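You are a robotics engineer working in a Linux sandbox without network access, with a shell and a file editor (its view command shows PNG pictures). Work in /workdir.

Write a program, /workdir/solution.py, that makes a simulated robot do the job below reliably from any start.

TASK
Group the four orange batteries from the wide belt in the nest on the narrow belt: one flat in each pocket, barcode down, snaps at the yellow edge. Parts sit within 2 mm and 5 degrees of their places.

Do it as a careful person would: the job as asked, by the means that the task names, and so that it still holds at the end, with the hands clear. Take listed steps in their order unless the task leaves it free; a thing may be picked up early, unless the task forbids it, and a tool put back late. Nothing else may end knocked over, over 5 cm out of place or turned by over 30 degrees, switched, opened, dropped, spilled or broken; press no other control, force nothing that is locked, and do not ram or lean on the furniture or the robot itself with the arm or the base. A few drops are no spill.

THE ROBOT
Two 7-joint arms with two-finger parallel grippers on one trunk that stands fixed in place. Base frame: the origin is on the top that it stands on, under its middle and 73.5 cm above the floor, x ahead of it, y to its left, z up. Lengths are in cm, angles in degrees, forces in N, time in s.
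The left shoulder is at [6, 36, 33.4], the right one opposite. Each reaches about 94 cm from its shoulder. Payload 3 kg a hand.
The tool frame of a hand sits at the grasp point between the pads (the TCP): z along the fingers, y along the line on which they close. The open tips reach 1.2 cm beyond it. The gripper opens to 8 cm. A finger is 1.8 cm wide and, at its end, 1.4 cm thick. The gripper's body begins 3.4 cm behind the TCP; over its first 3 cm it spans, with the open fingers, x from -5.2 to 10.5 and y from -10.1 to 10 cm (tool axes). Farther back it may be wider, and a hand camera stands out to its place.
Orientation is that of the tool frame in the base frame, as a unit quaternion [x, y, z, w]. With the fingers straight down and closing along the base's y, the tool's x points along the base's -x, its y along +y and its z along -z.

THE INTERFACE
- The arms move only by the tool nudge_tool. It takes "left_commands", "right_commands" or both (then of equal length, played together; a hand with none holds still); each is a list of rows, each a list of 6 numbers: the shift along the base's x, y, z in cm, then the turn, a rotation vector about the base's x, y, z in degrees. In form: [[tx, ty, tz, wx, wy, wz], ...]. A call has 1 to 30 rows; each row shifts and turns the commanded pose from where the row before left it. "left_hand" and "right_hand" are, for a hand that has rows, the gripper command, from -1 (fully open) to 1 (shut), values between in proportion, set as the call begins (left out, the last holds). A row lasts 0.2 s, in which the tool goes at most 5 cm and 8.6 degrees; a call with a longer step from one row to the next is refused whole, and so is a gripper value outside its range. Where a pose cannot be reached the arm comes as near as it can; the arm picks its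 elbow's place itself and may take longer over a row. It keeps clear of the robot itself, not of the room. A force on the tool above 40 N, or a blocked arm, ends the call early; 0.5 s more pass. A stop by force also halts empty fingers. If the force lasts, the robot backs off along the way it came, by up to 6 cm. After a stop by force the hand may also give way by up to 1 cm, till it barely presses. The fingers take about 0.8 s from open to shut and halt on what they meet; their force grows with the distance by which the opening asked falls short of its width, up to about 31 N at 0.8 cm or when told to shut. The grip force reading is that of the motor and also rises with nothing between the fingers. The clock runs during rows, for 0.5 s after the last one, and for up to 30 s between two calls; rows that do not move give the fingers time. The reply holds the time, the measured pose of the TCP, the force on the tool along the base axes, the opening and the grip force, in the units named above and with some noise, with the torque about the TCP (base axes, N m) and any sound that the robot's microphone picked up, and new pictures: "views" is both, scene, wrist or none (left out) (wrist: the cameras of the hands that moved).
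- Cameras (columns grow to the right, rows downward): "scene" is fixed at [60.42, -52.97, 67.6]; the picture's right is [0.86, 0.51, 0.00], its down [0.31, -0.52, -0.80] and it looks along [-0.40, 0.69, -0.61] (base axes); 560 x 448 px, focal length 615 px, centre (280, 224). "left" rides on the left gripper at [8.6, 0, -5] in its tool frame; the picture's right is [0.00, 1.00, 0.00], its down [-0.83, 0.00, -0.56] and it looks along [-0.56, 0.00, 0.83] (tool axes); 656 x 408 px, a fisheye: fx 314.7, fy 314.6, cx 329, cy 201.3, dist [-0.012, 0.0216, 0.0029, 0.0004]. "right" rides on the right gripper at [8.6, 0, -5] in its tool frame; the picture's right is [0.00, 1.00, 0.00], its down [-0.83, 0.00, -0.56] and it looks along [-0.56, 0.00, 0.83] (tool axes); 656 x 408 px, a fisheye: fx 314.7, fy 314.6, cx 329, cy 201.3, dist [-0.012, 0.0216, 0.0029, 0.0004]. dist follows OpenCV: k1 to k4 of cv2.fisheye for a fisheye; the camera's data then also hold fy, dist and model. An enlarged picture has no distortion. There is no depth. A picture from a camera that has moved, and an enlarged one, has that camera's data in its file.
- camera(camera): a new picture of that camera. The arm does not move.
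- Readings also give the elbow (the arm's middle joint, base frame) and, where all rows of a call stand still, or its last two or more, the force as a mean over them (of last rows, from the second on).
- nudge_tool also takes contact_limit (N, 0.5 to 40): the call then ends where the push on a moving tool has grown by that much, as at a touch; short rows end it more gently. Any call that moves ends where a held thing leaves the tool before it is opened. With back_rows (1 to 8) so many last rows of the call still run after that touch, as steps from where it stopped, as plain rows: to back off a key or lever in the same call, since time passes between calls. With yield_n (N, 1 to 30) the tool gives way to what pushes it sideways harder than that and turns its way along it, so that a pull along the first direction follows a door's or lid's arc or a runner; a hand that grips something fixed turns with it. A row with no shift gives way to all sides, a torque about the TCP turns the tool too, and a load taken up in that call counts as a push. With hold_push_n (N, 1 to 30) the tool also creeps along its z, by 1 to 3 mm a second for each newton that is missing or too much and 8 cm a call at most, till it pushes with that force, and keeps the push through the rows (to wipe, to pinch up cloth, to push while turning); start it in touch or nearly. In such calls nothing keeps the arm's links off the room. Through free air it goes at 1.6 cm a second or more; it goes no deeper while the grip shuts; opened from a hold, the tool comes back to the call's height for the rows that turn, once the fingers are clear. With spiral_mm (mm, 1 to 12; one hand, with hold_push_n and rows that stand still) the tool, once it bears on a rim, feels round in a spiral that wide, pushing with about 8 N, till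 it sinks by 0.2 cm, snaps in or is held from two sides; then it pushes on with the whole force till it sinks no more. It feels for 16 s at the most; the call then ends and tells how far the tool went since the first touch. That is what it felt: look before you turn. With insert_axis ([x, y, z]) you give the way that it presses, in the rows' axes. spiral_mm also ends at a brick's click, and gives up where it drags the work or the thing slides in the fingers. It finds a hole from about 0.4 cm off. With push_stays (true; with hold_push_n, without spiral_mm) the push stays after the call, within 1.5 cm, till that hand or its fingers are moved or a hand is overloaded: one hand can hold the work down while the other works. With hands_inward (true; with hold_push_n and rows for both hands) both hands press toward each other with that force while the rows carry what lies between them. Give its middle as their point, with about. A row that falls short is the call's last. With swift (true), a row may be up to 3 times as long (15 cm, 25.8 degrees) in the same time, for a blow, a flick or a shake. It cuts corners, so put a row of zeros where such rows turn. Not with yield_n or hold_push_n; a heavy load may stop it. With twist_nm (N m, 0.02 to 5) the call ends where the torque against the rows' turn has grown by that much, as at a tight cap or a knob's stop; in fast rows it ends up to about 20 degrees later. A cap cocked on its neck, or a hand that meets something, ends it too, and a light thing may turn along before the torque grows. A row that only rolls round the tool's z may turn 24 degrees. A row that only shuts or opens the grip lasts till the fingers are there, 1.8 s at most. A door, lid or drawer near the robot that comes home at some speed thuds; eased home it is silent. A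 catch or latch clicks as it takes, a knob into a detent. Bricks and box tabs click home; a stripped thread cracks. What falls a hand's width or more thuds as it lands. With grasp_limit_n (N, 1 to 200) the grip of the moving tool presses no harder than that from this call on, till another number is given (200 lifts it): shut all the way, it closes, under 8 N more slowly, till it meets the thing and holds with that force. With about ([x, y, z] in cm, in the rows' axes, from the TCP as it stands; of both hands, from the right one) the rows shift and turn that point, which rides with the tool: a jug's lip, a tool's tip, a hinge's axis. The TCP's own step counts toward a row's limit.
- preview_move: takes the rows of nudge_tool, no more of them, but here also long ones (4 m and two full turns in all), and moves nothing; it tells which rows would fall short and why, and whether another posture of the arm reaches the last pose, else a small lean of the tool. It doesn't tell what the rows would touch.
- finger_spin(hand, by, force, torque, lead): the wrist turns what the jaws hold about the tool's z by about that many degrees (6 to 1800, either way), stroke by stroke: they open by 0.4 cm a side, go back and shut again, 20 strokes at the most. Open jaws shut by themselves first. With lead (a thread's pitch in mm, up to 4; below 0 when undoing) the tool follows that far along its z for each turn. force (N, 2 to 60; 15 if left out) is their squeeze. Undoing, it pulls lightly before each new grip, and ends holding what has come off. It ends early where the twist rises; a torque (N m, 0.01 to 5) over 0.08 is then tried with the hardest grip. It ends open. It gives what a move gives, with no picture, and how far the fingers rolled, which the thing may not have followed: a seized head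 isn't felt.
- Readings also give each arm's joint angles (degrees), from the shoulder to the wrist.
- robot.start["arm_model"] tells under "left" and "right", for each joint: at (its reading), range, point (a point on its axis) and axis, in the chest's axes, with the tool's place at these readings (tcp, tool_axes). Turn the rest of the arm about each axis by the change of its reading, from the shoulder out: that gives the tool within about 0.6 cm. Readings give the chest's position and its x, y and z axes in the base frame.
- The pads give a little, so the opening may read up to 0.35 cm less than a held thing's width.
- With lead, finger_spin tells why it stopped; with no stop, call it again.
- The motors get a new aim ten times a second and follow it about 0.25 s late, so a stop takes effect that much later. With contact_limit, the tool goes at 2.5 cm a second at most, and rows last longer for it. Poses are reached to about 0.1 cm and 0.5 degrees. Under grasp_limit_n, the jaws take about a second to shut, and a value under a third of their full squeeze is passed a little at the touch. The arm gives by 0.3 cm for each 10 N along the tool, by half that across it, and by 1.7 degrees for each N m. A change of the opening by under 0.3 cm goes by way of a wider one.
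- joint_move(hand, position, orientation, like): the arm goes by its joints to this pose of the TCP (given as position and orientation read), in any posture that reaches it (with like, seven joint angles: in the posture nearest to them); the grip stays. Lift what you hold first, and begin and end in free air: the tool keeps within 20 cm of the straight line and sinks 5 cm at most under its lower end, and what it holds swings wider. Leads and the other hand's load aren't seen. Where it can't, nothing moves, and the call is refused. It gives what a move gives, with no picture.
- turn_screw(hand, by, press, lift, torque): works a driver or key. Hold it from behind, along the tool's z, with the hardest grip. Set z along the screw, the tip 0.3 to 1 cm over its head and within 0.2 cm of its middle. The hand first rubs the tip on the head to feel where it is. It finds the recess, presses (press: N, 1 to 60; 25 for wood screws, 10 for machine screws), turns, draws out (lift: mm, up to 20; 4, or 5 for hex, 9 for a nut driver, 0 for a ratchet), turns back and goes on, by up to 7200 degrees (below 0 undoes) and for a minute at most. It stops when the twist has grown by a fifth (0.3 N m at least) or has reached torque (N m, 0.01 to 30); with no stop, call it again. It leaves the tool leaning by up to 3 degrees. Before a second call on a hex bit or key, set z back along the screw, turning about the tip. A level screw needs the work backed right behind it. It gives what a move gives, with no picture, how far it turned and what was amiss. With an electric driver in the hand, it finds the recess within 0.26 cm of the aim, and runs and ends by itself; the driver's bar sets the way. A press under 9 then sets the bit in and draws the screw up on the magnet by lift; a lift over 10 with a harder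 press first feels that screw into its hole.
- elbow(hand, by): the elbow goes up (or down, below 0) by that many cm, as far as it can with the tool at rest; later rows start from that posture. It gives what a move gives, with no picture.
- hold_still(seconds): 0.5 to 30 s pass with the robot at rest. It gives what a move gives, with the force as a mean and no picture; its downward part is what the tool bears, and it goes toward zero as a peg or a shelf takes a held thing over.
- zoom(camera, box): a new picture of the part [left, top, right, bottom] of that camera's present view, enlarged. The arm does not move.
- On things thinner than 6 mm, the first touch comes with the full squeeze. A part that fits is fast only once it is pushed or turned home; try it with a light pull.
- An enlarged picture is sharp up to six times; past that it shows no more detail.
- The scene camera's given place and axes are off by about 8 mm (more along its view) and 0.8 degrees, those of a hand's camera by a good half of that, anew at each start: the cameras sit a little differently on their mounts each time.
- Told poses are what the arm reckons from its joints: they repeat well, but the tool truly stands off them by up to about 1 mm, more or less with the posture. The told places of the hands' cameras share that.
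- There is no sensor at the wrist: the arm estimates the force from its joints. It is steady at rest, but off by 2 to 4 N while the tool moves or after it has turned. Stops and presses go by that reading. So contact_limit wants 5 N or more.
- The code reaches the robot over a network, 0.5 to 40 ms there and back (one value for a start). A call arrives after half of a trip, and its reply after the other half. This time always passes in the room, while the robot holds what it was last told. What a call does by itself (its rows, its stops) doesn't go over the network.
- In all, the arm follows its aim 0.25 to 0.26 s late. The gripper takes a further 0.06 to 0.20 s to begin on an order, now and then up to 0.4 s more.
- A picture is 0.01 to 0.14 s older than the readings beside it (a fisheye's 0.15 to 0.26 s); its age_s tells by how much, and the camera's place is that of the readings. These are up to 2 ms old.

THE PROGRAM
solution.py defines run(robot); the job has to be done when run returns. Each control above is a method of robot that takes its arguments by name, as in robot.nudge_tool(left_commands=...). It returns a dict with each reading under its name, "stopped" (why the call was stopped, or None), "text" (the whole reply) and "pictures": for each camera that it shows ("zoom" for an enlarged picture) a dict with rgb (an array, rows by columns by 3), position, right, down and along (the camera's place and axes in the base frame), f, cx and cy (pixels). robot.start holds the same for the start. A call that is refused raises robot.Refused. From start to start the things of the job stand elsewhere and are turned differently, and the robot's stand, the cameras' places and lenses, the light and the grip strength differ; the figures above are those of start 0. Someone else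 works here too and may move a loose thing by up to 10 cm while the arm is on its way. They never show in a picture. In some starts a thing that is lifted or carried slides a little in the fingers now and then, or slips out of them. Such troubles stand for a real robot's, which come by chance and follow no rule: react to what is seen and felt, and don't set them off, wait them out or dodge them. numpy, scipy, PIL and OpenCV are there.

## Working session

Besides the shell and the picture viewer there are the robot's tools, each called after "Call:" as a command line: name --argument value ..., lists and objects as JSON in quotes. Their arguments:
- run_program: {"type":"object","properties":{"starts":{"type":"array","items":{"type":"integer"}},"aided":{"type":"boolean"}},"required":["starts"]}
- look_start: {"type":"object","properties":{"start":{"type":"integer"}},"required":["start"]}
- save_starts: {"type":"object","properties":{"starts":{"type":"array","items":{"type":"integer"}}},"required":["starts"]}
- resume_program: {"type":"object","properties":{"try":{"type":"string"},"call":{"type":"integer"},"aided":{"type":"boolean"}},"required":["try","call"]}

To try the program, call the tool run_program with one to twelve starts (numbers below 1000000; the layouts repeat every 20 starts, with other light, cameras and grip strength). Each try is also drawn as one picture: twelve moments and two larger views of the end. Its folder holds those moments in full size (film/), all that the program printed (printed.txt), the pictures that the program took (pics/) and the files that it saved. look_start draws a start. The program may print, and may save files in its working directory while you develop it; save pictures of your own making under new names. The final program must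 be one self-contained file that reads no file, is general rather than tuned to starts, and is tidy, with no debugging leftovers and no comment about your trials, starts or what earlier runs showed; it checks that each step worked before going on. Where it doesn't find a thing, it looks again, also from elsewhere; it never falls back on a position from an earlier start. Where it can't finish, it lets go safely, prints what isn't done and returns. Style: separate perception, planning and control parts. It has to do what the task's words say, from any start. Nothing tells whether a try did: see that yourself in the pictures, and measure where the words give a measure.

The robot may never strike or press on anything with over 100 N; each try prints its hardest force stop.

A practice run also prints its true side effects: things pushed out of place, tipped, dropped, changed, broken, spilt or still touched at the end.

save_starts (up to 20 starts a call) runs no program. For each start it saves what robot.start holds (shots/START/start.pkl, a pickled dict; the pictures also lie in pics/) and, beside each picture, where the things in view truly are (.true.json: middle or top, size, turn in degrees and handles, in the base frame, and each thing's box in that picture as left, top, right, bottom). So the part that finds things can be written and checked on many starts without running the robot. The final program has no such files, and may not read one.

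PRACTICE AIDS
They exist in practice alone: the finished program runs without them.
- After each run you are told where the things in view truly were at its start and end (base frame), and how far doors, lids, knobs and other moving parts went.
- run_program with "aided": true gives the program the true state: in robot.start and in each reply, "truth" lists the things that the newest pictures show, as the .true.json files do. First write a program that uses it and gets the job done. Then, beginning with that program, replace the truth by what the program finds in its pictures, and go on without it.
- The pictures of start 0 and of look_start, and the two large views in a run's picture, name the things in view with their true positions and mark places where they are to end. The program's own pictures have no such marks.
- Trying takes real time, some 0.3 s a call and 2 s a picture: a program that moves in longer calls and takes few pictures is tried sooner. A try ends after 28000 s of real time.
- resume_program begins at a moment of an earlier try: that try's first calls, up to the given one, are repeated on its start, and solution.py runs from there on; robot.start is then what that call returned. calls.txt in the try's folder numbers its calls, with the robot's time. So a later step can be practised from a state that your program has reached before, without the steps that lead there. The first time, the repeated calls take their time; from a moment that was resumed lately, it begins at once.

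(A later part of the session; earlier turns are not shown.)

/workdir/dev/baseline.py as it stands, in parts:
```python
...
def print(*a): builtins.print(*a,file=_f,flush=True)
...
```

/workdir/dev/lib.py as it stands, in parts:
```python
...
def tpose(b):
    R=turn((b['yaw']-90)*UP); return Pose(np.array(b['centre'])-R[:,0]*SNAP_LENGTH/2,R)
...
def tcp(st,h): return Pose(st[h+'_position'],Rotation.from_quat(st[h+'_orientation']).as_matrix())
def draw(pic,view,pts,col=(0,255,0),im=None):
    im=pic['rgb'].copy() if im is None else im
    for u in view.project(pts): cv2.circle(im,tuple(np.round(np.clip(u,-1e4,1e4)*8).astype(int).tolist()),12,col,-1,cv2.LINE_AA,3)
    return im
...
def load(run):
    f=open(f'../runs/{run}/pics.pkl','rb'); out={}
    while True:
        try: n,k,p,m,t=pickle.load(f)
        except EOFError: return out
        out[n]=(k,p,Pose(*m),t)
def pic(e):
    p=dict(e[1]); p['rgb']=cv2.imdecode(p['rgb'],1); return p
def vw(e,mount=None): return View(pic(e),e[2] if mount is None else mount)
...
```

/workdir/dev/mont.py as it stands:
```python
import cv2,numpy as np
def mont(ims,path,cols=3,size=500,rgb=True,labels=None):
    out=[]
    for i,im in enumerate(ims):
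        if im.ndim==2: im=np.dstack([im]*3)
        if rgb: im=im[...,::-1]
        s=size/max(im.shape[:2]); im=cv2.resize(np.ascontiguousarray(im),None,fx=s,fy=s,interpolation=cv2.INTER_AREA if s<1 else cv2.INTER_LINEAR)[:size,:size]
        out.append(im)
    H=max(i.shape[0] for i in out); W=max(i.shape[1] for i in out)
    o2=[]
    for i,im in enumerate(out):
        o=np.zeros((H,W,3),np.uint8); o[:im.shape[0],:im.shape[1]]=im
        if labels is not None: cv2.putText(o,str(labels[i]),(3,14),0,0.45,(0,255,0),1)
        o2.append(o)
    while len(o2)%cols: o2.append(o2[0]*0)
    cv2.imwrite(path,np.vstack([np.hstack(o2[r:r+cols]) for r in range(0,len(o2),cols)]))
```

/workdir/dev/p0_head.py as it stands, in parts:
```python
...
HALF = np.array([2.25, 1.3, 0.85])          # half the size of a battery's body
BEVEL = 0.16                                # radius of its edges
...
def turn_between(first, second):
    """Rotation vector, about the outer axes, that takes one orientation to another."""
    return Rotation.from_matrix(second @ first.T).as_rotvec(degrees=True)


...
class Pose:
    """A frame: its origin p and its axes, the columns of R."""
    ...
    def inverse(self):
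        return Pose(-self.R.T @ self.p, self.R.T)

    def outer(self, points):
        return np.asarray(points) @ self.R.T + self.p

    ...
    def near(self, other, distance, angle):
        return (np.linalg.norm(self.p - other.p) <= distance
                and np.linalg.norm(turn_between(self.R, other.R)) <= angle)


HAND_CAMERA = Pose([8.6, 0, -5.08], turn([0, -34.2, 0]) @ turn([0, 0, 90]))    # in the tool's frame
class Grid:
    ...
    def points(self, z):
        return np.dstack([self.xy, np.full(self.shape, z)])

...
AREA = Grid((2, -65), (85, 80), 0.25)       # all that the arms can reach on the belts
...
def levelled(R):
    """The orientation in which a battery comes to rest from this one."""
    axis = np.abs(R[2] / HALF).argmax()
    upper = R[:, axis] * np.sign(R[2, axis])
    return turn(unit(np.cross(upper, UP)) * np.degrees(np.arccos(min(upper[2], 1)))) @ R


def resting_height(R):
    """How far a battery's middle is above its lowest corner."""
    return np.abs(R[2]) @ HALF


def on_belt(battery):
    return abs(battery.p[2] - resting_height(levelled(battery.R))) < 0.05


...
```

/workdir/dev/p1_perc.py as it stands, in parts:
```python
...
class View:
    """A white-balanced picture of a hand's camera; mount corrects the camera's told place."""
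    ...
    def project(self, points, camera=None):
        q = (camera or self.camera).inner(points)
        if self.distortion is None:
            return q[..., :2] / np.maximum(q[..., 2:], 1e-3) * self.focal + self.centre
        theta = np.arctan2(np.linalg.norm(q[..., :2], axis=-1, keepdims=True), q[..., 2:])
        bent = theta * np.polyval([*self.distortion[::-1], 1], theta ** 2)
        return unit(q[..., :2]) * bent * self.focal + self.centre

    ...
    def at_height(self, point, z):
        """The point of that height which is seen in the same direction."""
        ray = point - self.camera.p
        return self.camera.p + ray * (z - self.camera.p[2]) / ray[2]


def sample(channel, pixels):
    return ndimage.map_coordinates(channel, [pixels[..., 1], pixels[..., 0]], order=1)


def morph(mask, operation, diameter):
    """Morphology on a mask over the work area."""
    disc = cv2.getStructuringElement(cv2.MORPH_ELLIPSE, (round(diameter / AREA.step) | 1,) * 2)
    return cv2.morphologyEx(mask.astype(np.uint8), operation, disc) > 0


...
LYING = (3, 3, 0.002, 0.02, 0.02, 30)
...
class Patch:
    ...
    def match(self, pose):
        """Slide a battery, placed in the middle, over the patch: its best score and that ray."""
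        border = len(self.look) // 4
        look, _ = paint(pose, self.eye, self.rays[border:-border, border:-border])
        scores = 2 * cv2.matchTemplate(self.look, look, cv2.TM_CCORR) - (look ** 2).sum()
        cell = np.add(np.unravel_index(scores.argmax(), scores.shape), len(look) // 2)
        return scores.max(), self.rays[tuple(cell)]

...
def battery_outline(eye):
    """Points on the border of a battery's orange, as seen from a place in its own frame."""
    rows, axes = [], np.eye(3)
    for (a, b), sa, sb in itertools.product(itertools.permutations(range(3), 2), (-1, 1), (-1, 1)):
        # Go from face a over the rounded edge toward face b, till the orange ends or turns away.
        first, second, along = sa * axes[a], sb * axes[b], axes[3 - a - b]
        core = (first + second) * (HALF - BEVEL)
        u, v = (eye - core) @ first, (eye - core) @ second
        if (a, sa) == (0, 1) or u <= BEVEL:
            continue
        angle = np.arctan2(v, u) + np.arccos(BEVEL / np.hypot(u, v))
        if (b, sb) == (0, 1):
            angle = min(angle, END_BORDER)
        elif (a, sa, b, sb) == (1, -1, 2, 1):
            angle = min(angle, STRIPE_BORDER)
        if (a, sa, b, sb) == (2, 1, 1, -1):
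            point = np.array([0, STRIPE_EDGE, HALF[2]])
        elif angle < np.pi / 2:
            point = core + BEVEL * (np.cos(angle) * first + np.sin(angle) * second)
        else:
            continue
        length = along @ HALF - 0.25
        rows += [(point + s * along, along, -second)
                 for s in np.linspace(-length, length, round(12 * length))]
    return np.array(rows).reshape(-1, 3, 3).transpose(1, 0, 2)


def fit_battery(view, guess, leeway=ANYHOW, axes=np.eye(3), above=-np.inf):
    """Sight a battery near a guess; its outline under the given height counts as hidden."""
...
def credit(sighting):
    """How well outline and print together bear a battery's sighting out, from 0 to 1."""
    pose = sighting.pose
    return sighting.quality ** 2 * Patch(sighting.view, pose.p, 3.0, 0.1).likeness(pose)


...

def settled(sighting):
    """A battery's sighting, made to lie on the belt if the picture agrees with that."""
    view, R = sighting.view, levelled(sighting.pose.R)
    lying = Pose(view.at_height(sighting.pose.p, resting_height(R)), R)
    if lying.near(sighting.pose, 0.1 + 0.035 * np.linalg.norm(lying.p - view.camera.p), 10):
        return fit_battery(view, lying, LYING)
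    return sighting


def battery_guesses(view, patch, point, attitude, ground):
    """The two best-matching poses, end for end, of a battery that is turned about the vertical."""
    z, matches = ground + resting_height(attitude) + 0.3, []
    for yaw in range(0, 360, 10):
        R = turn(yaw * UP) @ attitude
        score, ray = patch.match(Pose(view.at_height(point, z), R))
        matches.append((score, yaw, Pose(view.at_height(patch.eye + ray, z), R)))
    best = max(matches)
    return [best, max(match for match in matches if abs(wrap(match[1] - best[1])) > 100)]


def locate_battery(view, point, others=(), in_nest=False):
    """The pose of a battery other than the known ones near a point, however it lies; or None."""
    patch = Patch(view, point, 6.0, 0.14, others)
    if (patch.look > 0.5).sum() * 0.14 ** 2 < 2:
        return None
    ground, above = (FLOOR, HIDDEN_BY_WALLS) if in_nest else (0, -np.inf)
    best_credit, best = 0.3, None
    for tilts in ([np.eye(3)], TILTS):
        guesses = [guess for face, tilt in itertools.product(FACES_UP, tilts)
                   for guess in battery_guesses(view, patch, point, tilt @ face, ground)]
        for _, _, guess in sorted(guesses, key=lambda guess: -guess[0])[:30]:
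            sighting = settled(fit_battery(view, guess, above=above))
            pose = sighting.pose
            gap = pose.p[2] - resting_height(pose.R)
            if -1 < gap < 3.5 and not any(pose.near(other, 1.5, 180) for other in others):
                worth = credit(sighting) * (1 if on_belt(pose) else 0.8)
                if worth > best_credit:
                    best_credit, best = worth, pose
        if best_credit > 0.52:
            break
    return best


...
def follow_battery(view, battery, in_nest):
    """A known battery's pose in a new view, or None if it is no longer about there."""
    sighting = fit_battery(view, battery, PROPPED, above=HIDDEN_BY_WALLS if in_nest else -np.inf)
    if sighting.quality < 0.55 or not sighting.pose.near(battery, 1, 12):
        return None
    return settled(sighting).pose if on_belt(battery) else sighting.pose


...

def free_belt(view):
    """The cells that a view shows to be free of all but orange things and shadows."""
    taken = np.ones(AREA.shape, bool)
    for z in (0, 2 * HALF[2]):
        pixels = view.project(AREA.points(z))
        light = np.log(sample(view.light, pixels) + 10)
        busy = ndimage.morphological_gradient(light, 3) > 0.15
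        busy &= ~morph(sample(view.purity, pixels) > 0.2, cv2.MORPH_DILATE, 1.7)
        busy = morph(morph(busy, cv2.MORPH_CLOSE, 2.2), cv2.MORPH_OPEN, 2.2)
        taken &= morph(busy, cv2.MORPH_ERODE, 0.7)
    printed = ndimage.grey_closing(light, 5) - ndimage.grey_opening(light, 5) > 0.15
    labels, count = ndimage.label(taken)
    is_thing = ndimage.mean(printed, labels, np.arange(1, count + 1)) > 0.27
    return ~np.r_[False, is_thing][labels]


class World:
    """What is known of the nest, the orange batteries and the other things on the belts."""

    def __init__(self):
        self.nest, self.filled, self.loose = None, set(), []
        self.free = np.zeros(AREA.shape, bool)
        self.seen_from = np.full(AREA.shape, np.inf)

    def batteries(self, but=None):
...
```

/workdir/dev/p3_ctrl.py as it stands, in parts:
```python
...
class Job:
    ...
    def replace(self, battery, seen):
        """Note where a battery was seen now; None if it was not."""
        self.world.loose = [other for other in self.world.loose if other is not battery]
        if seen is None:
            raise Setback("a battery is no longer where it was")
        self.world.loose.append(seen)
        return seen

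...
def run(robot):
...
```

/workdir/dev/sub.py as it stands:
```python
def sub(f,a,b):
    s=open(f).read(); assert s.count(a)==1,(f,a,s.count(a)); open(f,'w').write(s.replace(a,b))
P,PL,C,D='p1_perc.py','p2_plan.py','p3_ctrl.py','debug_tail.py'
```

View /tmp/m.png

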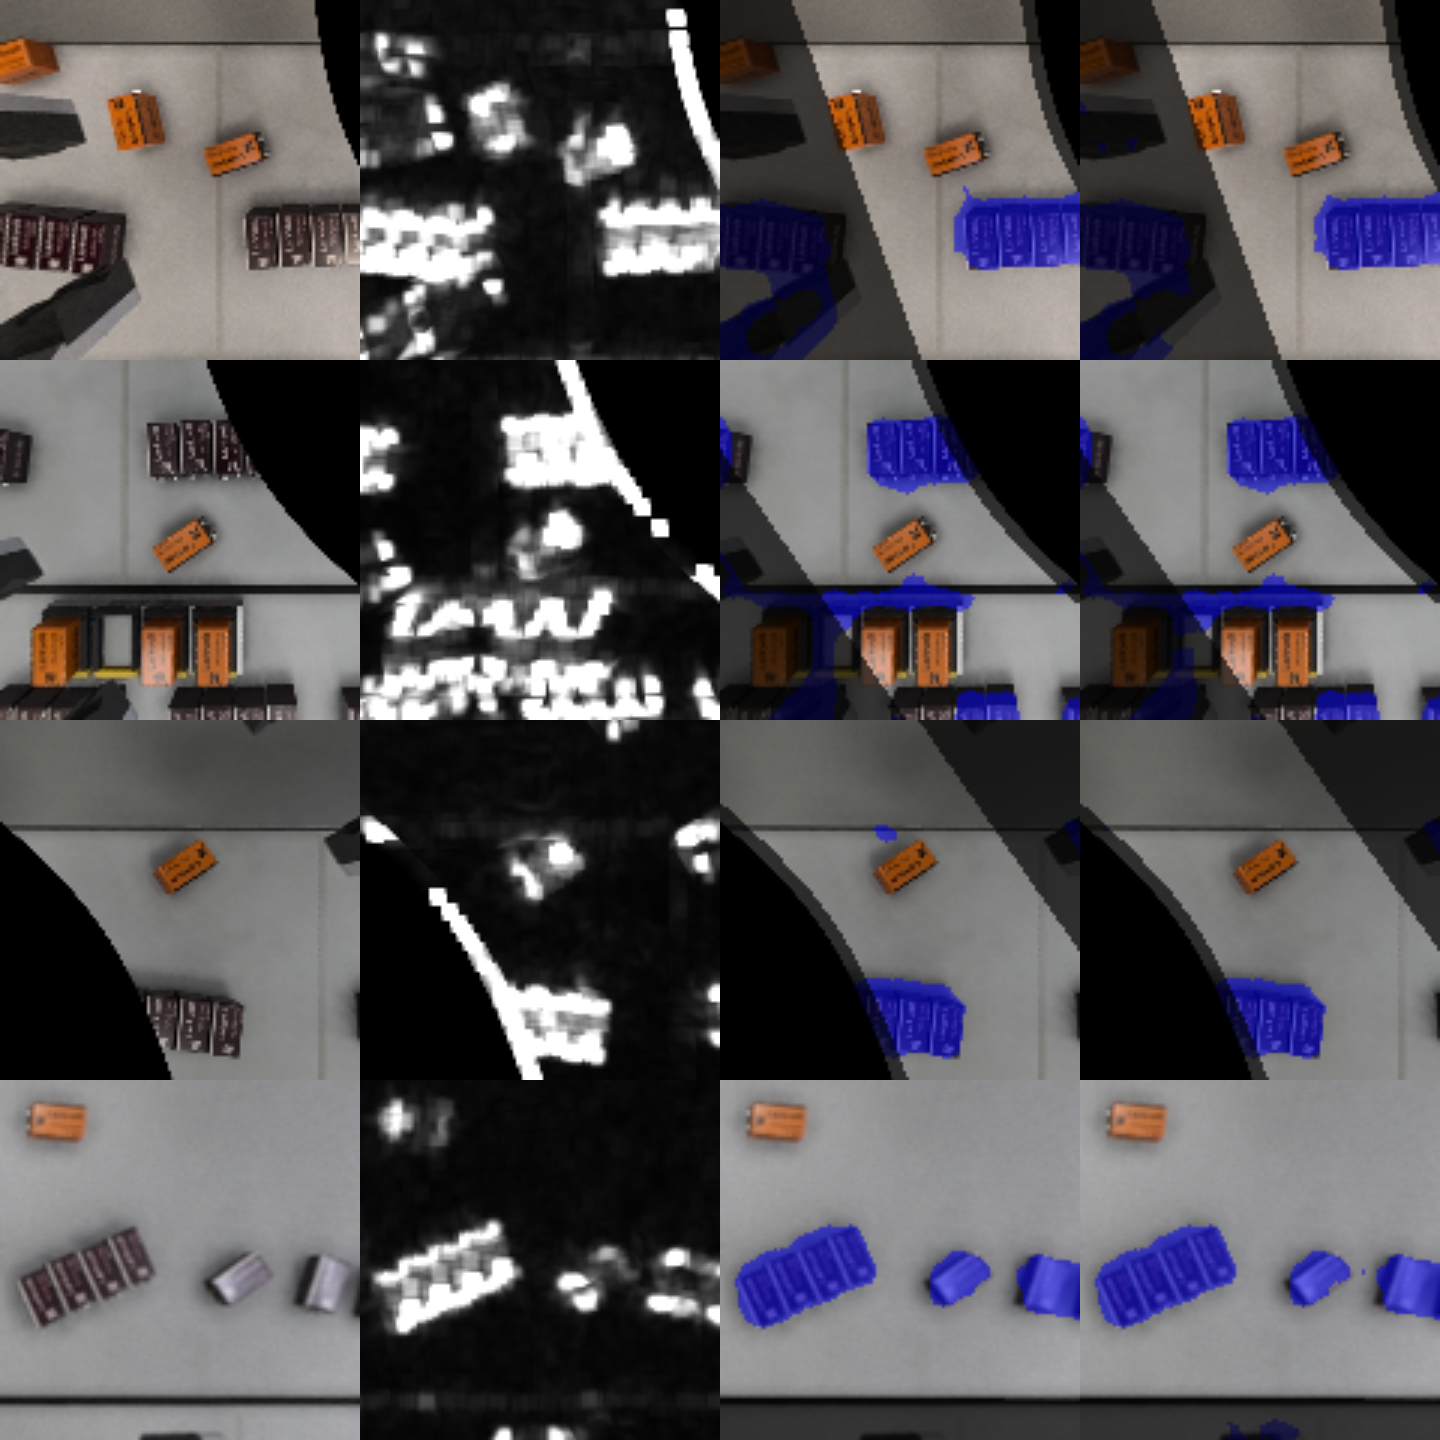

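```bash
cd /workdir/dev; python - <<'E'
from sub import *
s=open(P).read()
a=s.index('def free_belt(view):'); b=s.index('class World:')
s=s[:a]+'''def free_belt(view):
    """The cells that a view shows to be free of all but orange things, seams and shadows."""
    taken = np.ones(AREA.shape, bool)
    for z in (0, 2 * HALF[2]):
        pixels = view.project(AREA.points(z))
        light, orange = np.log(sample(view.light, pixels) + 10), sample(view.purity, pixels) > 0.2
        busy = ndimage.morphological_gradient(light, 3) > 0.15
        busy = morph(busy & ~morph(orange, cv2.MORPH_DILATE, 1.7), cv2.MORPH_CLOSE, 2.2)
        taken &= morph(morph(busy, cv2.MORPH_OPEN, 2.2), cv2.MORPH_ERODE, 0.7)
    printed = cv2.cornerMinEigenVal(light.astype(np.float32), 5) > 0.0016
    printed = morph(printed & ~morph(orange, cv2.MORPH_DILATE, 2.7), cv2.MORPH_CLOSE, 2.2)
    return ~(taken & morph(morph(printed, cv2.MORPH_OPEN, 1.2), cv2.MORPH_DILATE, 1))


'''+s[b:]
open(P,'w').write(s)
sub(P,'''            sighting = settled(fit_battery(view, guess, above=above))
            pose = sighting.pose
            gap = pose.p[2] - resting_height(pose.R)
            if -1 < gap < 3.5 and not any(pose.near(other, 1.5, 180) for other in others):
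                worth = credit(sighting) * (1 if on_belt(pose) else 0.8)
                if worth > best_credit:
                    best_credit, best = worth, pose
''','''            unbound = fit_battery(view, guess, above=above)
            for sighting in [unbound] if in_nest else [laid_flat(unbound), unbound]:
                pose = sighting.pose
                gap = pose.p[2] - resting_height(pose.R)
                if -1 < gap < 3.5 and not any(pose.near(other, 1.5, 180) for other in others):
                    worth = credit(sighting) * (0.75 if sighting is unbound else 1)
                    if worth > best_credit:
                        best_credit, best = worth, pose
''')
s=open(P).read()
a=s.index('def settled('); b=s.index('def battery_guesses')
s=s[:a]+'''def laid_flat(sighting):
    """A battery's sighting anew, given that it lies on the belt."""
    view, R = sighting.view, levelled(sighting.pose.R)
    return fit_battery(view, Pose(view.at_height(sighting.pose.p, resting_height(R)), R), LYING)


'''+s[b:]
s=s.replace('settled(sighting).pose if','laid_flat(sighting).pose if')
open(P,'w').write(s)
E
cat t_loc.py; cat > t_far.py <<'E'
from lib import *
import sys,os,re
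from multiprocessing import Pool
def one(run):
    L=load(run); out=[]
    for l in open(f'../runs/{run}/mylog.txt'):
        m=re.match(r'\s*(\d+)\s+\S+\s+locate_battery \[\[(.*?)\]',l)
        if not m: continue
        n=int(m[1]); spot=np.array(m[2].split(),float); v=vw(L[n])
        bs=sorted([b for b in L[n][3] if 'rechar' in b['name']],key=lambda b:np.linalg.norm(b['centre']-spot))
        if not bs or np.linalg.norm(bs[0]['centre']-spot)>4 or bs[0].get('tilt',0)>3 or bs[0]['centre'][2]>1: continue
        t=tpose(bs[0]); r=locate_battery(v,spot,[tpose(b) for b in bs[1:]])
        out.append((run[-7:],n,round(np.linalg.norm(v.camera.p-t.p)),None if r is None else (round(np.linalg.norm((r.p-t.p)[:2]),2),round(np.linalg.norm(turn_between(r.R,t.R)),1),bool(on_belt(r)))))
    return out
with Pool(2) as p: R=sum(p.map(one,[os.path.basename(d) for a in sys.argv[1:] for d in glob.glob(f'../runs/{a}_start*')]),[])
print(len(R))
for r in R:
    if r[3] is None or r[3][0]>.45 or r[3][1]>3 or not r[3][2]: print(r)
E
export OMP_NUM_THREADS=1; time python t_far.py 011 012
```

```text
from lib import *
M=pickle.load(open('mounts.pkl','rb'))
L=pickle.load(open('../runs/009_start4/log.pkl','rb')); ims=[];lab=[]
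for l in L:
    if l[0] not in('odd','held'): continue
    v=View(l[2],Pose(*M['../runs/007_start4/log.pkl',l[1]][:2])); im=l[2]['rgb'].copy(); found=[]; t=time.time()
    for p in orange_spots(v):
        b=locate_battery(v,p,found)
        if b: found.append(b); box(im,v,b); s=fit_battery(v,b); print(len(ims),b.p,b.R[2],round(s.quality,2),round(credit(s),2),round(time.time()-t,1))
        else: print(len(ims),'none',p)
    ims.append(im); lab.append(len(lab))
mont(ims,'/tmp/m.png',5,340,labels=lab)
171
('start31', 32, 43, (np.float64(0.08), np.float64(9.8), False))
('start26', 34, 42, (np.float64(0.31), np.float64(28.9), False))
('start26', 131, 24, (np.float64(0.27), np.float64(9.4), False))
('start29', 32, 43, (np.float64(0.18), np.float64(10.5), False))
('start29', 116, 25, (np.float64(0.06), np.float64(6.7), False))
('start29', 150, 19, (np.float64(2.94), np.float64(170.1), False))
('start27', 30, 41, (np.float64(0.03), np.float64(1.3), False))
('start27', 152, 17, (np.float64(3.07), np.float64(170.3), False))
('start28', 32, 44, (np.float64(0.19), np.float64(1.1), False))
real	1m5.793s
user	2m4.026s
sys	0m0.371s
```

```bash
cd /workdir/dev; grep -E "^ *150 " ../runs/012_start29/mylog.txt | cut -c1-170; grep -E "^ *152 " ../runs/012_start27/mylog.txt| cut -c1-170; cat > t_far2.py <<'E'
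from lib import *
ims=[];lab=[]
for r,n in ((31,32),(26,34),(26,131),(29,32),(29,116),(29,150),(27,30),(27,152),(28,32)):
    L=load(f'012_start{r}'); v=vw(L[n]); p=pic(L[n])
    bs=[b for b in L[n][3] if 'rechar' in b['name']]
    b=min(bs,key=lambda b:np.linalg.norm(v.project(np.array(b['centre']))-v.size/2)); t=tpose(b)
    f=locate_battery(v,t.p); sl=fit_battery(v,t,LYING); sf=fit_battery(v,f)
    print(r,n,b['centre'],b['yaw'],b.get('tilt'),'flat',round(sl.quality,2),round(credit(sl),2),'free',f.p,round(sf.quality,2),round(credit(sf),2))
    im=p['rgb'].copy(); im=draw(p,v,sl.pose.outer(sl.points),(255,0,0),im)
    for u in sl.pixels: cv2.circle(im,tuple(np.round(u).astype(int).tolist()),1,(0,255,0),-1)
    h=im.shape[0]//5; ims.append(im[h:-h,h:-h]); lab.append((r,n))
mont(ims,'/tmp/m.png',3,450,labels=lab)
E
python t_far2.py
```

```text
 150  178.1   locate_battery [[34.25  0.4   0.6 ]] -> <[34.08  3.47  4.84] yaw 105.7 z[ 0.27  0.96 -0.05]> 0.4s
 150  178.1   follow_battery [<[34.25  0.4   0.6 ] yaw -71.2 z[ 0.11 -0.14  0.98]>] -> <[34.39  0.43  0.72] yaw -72.1 z[ 0.06 -0.03  1.  ]> 0.0s
 150  178.1  > pick [<[34.39  0.43  0.72] yaw -72.1 z[ 0.06 -0.03  1.  ]>, Grip(['left', 9.0, 0.0, 1.0, 1.0, 0.0, 1.0] open 4.2 at [ 0.13 -0.    1.19])]
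 152  190.6   locate_battery [[40.16 -2.73  0.39]] -> <[37.39 -3.67  4.64] yaw -144.6 z[ 0.29  0.95 -0.1 ]> 0.4s
 152  190.6   follow_battery [<[40.16 -2.73  0.39] yaw 38.4 z[-0.14 -0.17  0.98]>] -> <[40.2  -2.5   0.85] yaw 39.4 z[-0.05 -0.12  0.99]> 0.0s
 152  190.6  > pick [<[40.2  -2.5   0.85] yaw 39.4 z[-0.05 -0.12  0.99]>, Grip(['right', 10.0, -1.0, 1.0, 1.0, 0.0, 1.0] open 4.2 at [-0.17  0.    1.19])]
31 32 [37.1, 16.9, 0.9] -132.0 0 flat 0.41 0.11 free [37.15 16.86  0.49] 1.0 0.86
26 34 [41.2, -3.2, 0.9] 10.0 0 flat 1.0 0.77 free [41.11 -3.36  0.94] 1.0 0.89
26 131 [52.5, 0.7, 0.9] 61.0 0 flat 0.38 0.09 free [52.26  0.6   0.67] 0.99 0.86
29 32 [34.4, 0.4, 0.9] 18.0 0 flat 0.8 0.51 free [34.26  0.39  0.62] 0.99 0.86
29 116 [40.0, -14.2, 0.9] 89.0 0 flat 0.73 0.43 free [ 39.85 -14.26   0.67] 0.99 0.84
29 150 [34.4, 0.4, 0.9] 18.0 0 flat 0.8 0.43 free [34.08  3.47  4.83] 0.89 0.7
27 30 [33.6, 9.9, 0.9] 44.0 0 flat 0.73 0.29 free [33.5   9.98  0.91] 1.0 0.51
27 152 [40.3, -2.3, 0.9] 130.0 0 flat 0.85 0.52 free [40.14 -2.45  0.85] 0.83 0.55
28 32 [32.1, -4.2, 0.9] 134.0 0 flat 0.74 0.5 free [32.12 -4.16  1.15] 1.0 0.93
```

View /tmp/m.png

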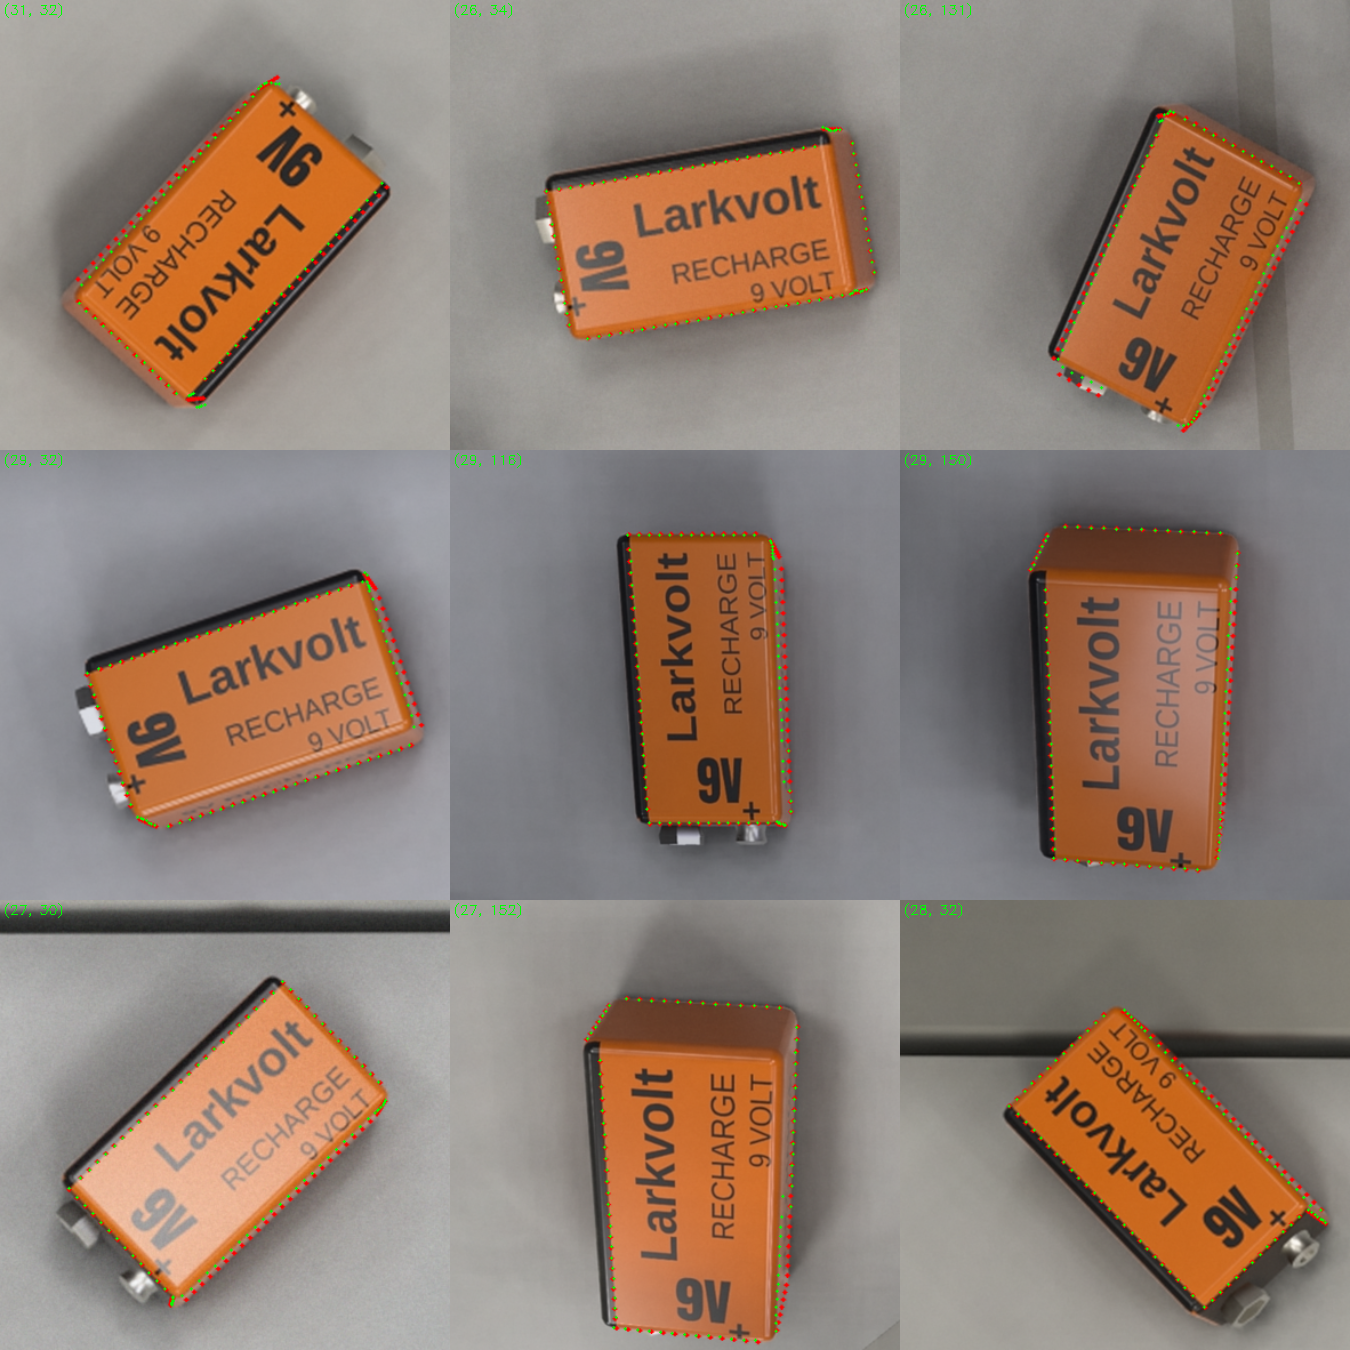

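```bash
cd /workdir/dev; python - <<'E'
from sub import *
sub(P,'''    rows, axes = [], np.eye(3)
''','''    rows, axes = [], np.eye(3)
    grazing = BEVEL + 0.2 * np.linalg.norm(eye)     # seen at a flatter angle, it mirrors the belt
''')
sub(P,'or u <= BEVEL:','or u <= grazing:')
sub(P,'np.arccos(BEVEL / np.hypot(u, v))','np.arccos(grazing / np.hypot(u, v))')
sub(P,'''                if -1 < gap < 3.5 and not any(pose.near(other, 1.5, 180) for other in others):
''','''                known = any(pose.near(other, 1.5, 180) for other in others)
                if -0.7 < gap < ground + 2.2 and not known:
''')
E
export OMP_NUM_THREADS=1; python t_far.py 011 012; python t_loc.py
```

```text
171
('start30', 33, 42, (np.float64(0.27), np.float64(22.6), True))
0 [34.19 -5.82  0.85] [-0. -0.  1.] 1.0 0.81 0.7
2 [38.12 -5.71  1.3 ] [-0. -1. -0.] 1.0 0.54 0.6
3 [38.05 -5.72  1.3 ] [ 0. -1. -0.] 0.99 0.72 0.9
4 [38.09 -5.73  1.3 ] [-0.  1. -0.] 1.0 0.64 0.7
6 none [35.69 -5.39  1.3 ]
10 [30.6  -5.93  1.3 ] [-0. -1. -0.] 1.0 0.86 0.7
12 [37.91 -5.82  0.85] [ 0. -0. -1.] 1.0 0.91 0.6
13 [37.92 -5.85  0.85] [ 0. -0. -1.] 0.94 0.77 0.7
14 [37.92 -5.94  0.85] [ 0. -0. -1.] 0.99 0.91 0.7
15 [49.86 -6.81  2.21] [-0.62 -0.01  0.79] 1.0 0.81 0.6
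16 [49.84 -6.88  2.22] [-0.59 -0.02  0.81] 0.98 0.78 3.7
17 [49.86 -6.98  2.32] [-0.61 -0.    0.79] 1.0 0.67 3.8
18 [52.47  1.63  2.7 ] [-0.11 -0.07  0.99] 1.0 0.85 0.7
19 [52.49  1.58  2.37] [-0.19 -0.01  0.98] 0.96 0.85 0.8
20 [52.63  1.53  2.65] [-0.21 -0.01  0.98] 0.93 0.79 0.8
21 [38.18 -2.02  1.3 ] [-0. -1.  0.] 1.0 0.77 0.6
22 [38.18 -2.03  1.3 ] [-0. -1. -0.] 0.95 0.79 0.7
23 [38.22 -1.96  1.3 ] [ 0. -1. -0.] 0.96 0.57 0.6
```

View /tmp/m.png

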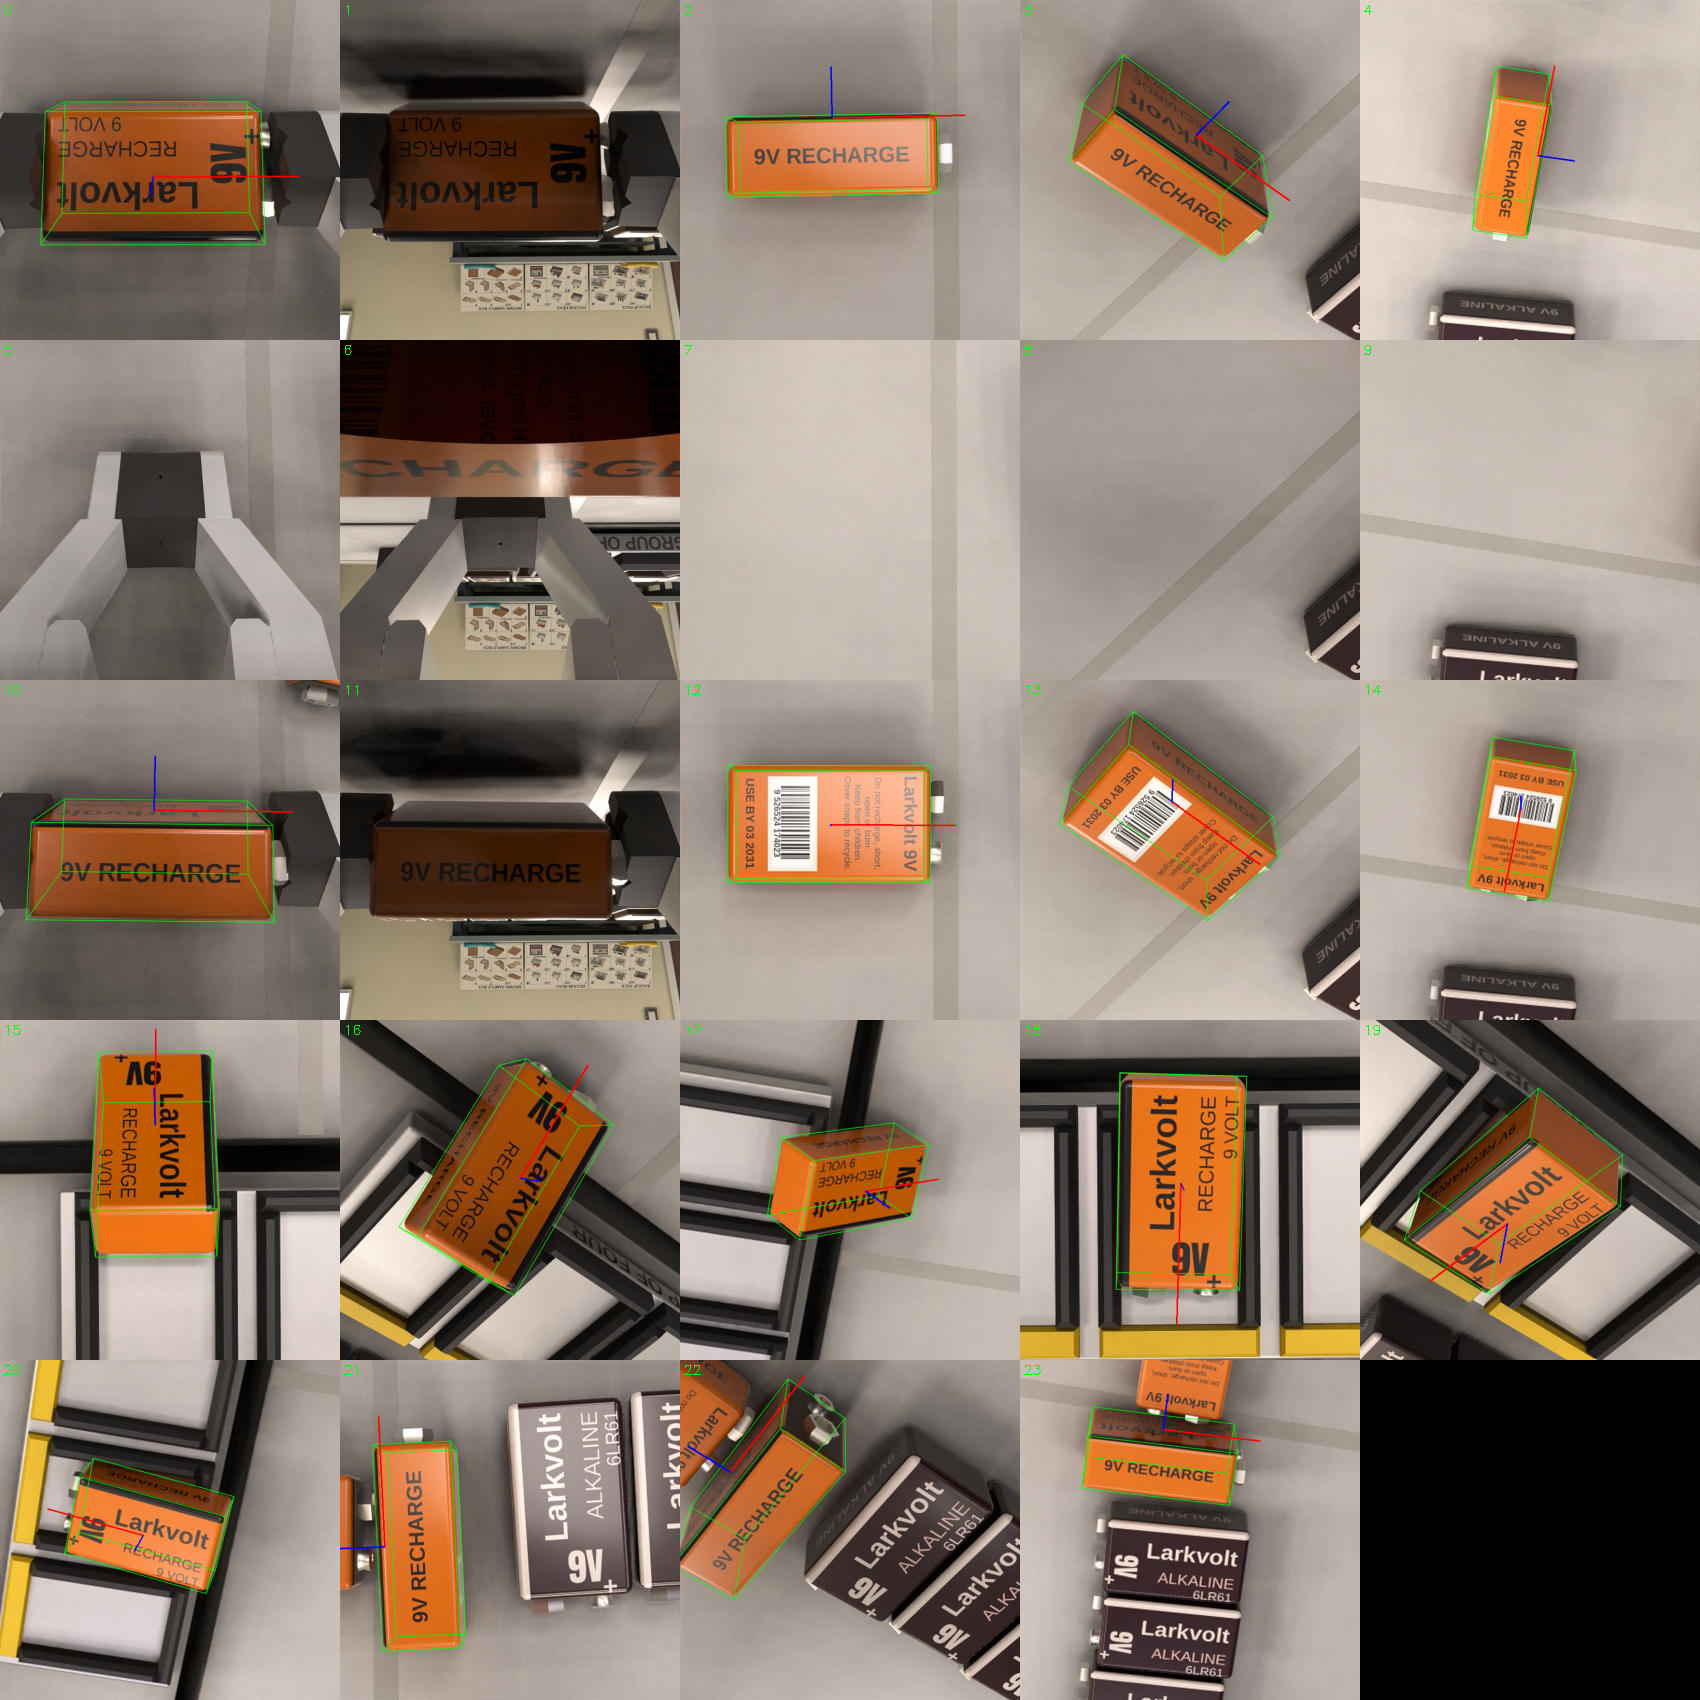

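```bash
cd /workdir/dev; python - <<'E'
from lib import *
X=[]
for s in range(20):
    st=pickle.load(open(f'../shots/{s}/start.pkl','rb'))
    for h in ('left','right'):
        d=tcp(st,h).inverse()@View(st['pictures'][h]).told
        X.append(np.r_[d.p,turn_between(HAND_CAMERA.R,d.R)])
np.set_printoptions(precision=3)
print(np.mean(X,0),np.std(X,0))
E
grep -h "HELD 3.3" ../runs/01[12]_*/mylog.txt | python -c "
import sys,re,numpy as np
np.set_printoptions(precision=2,suppress=True)
E=[];H=[]
for l in sys.stdin:
    v=[np.array(x.split(),float) for x in re.findall(r'\[(.*?)\]',l)]
    (E if v[1][2]<.8 else H).append(np.r_[v[0],v[1],v[2],float(l.split()[-1])])
for A in (E,H):
  A=np.array(A);print(len(A),A.mean(0),A.std(0),A.min(0),A.max(0),sep='\n')
"; grep -h "SEATED" ../runs/01[12]_*/mylog.txt | python -c "
import sys,re,numpy as np
np.set_printoptions(precision=2,suppress=True)
E=[]
for l in sys.stdin:
    v=[np.array(x.split(),float) for x in re.findall(r'\[(.*?)\]',l)]
    E.append(np.r_[v[0],v[1],np.hypot(*v[0][:2]),np.linalg.norm(v[1]),float(l.split()[-1])])
A=np.array(E);print(len(A),A.mean(0),A.std(0),A.min(0),A.max(0),sep='\n')
"
```

```text
[ 8.609 -0.002 -5.085 -0.007 -0.    -0.002] [0.038 0.046 0.015 0.041 0.059 0.058]
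63
[ 0.04 -0.01  1.26 -0.03 -0.    0.01  0.11 -0.11  0.03  0.87]
[0.29 0.06 0.13 0.03 0.04 0.03 0.22 0.4  0.2  0.03]
[-1.04 -0.15  1.11 -0.1  -0.08 -0.08 -0.46 -0.77 -0.42  0.78]
[0.91 0.12 1.7  0.05 0.08 0.07 0.7  2.21 0.49 0.91]
76
[  0.05  -0.     1.22 -25.4    1.57   2.08  -0.06  -0.03   4.64   0.9 ]
[ 0.27  0.06  0.12  5.36 11.45  0.04  0.26  0.36 93.22  0.06]
[  -1.04   -0.13    0.77  -34.45  -23.59    1.96   -0.5    -1.08 -179.21
    0.65]
[  0.98   0.15   1.51  -7.32  35.85   2.16   1.26   1.14 178.43   1.  ]
128
[-0.03  0.02  0.11  0.88 -0.22 -0.01  0.06  1.37  0.79]
[0.04 0.04 0.04 0.31 1.11 0.16 0.02 0.56 0.05]
[-0.11 -0.05  0.01  0.26 -2.13 -0.56  0.01  0.38  0.67]
[0.07 0.08 0.2  1.59 2.47 0.36 0.11 2.86 0.89]
```

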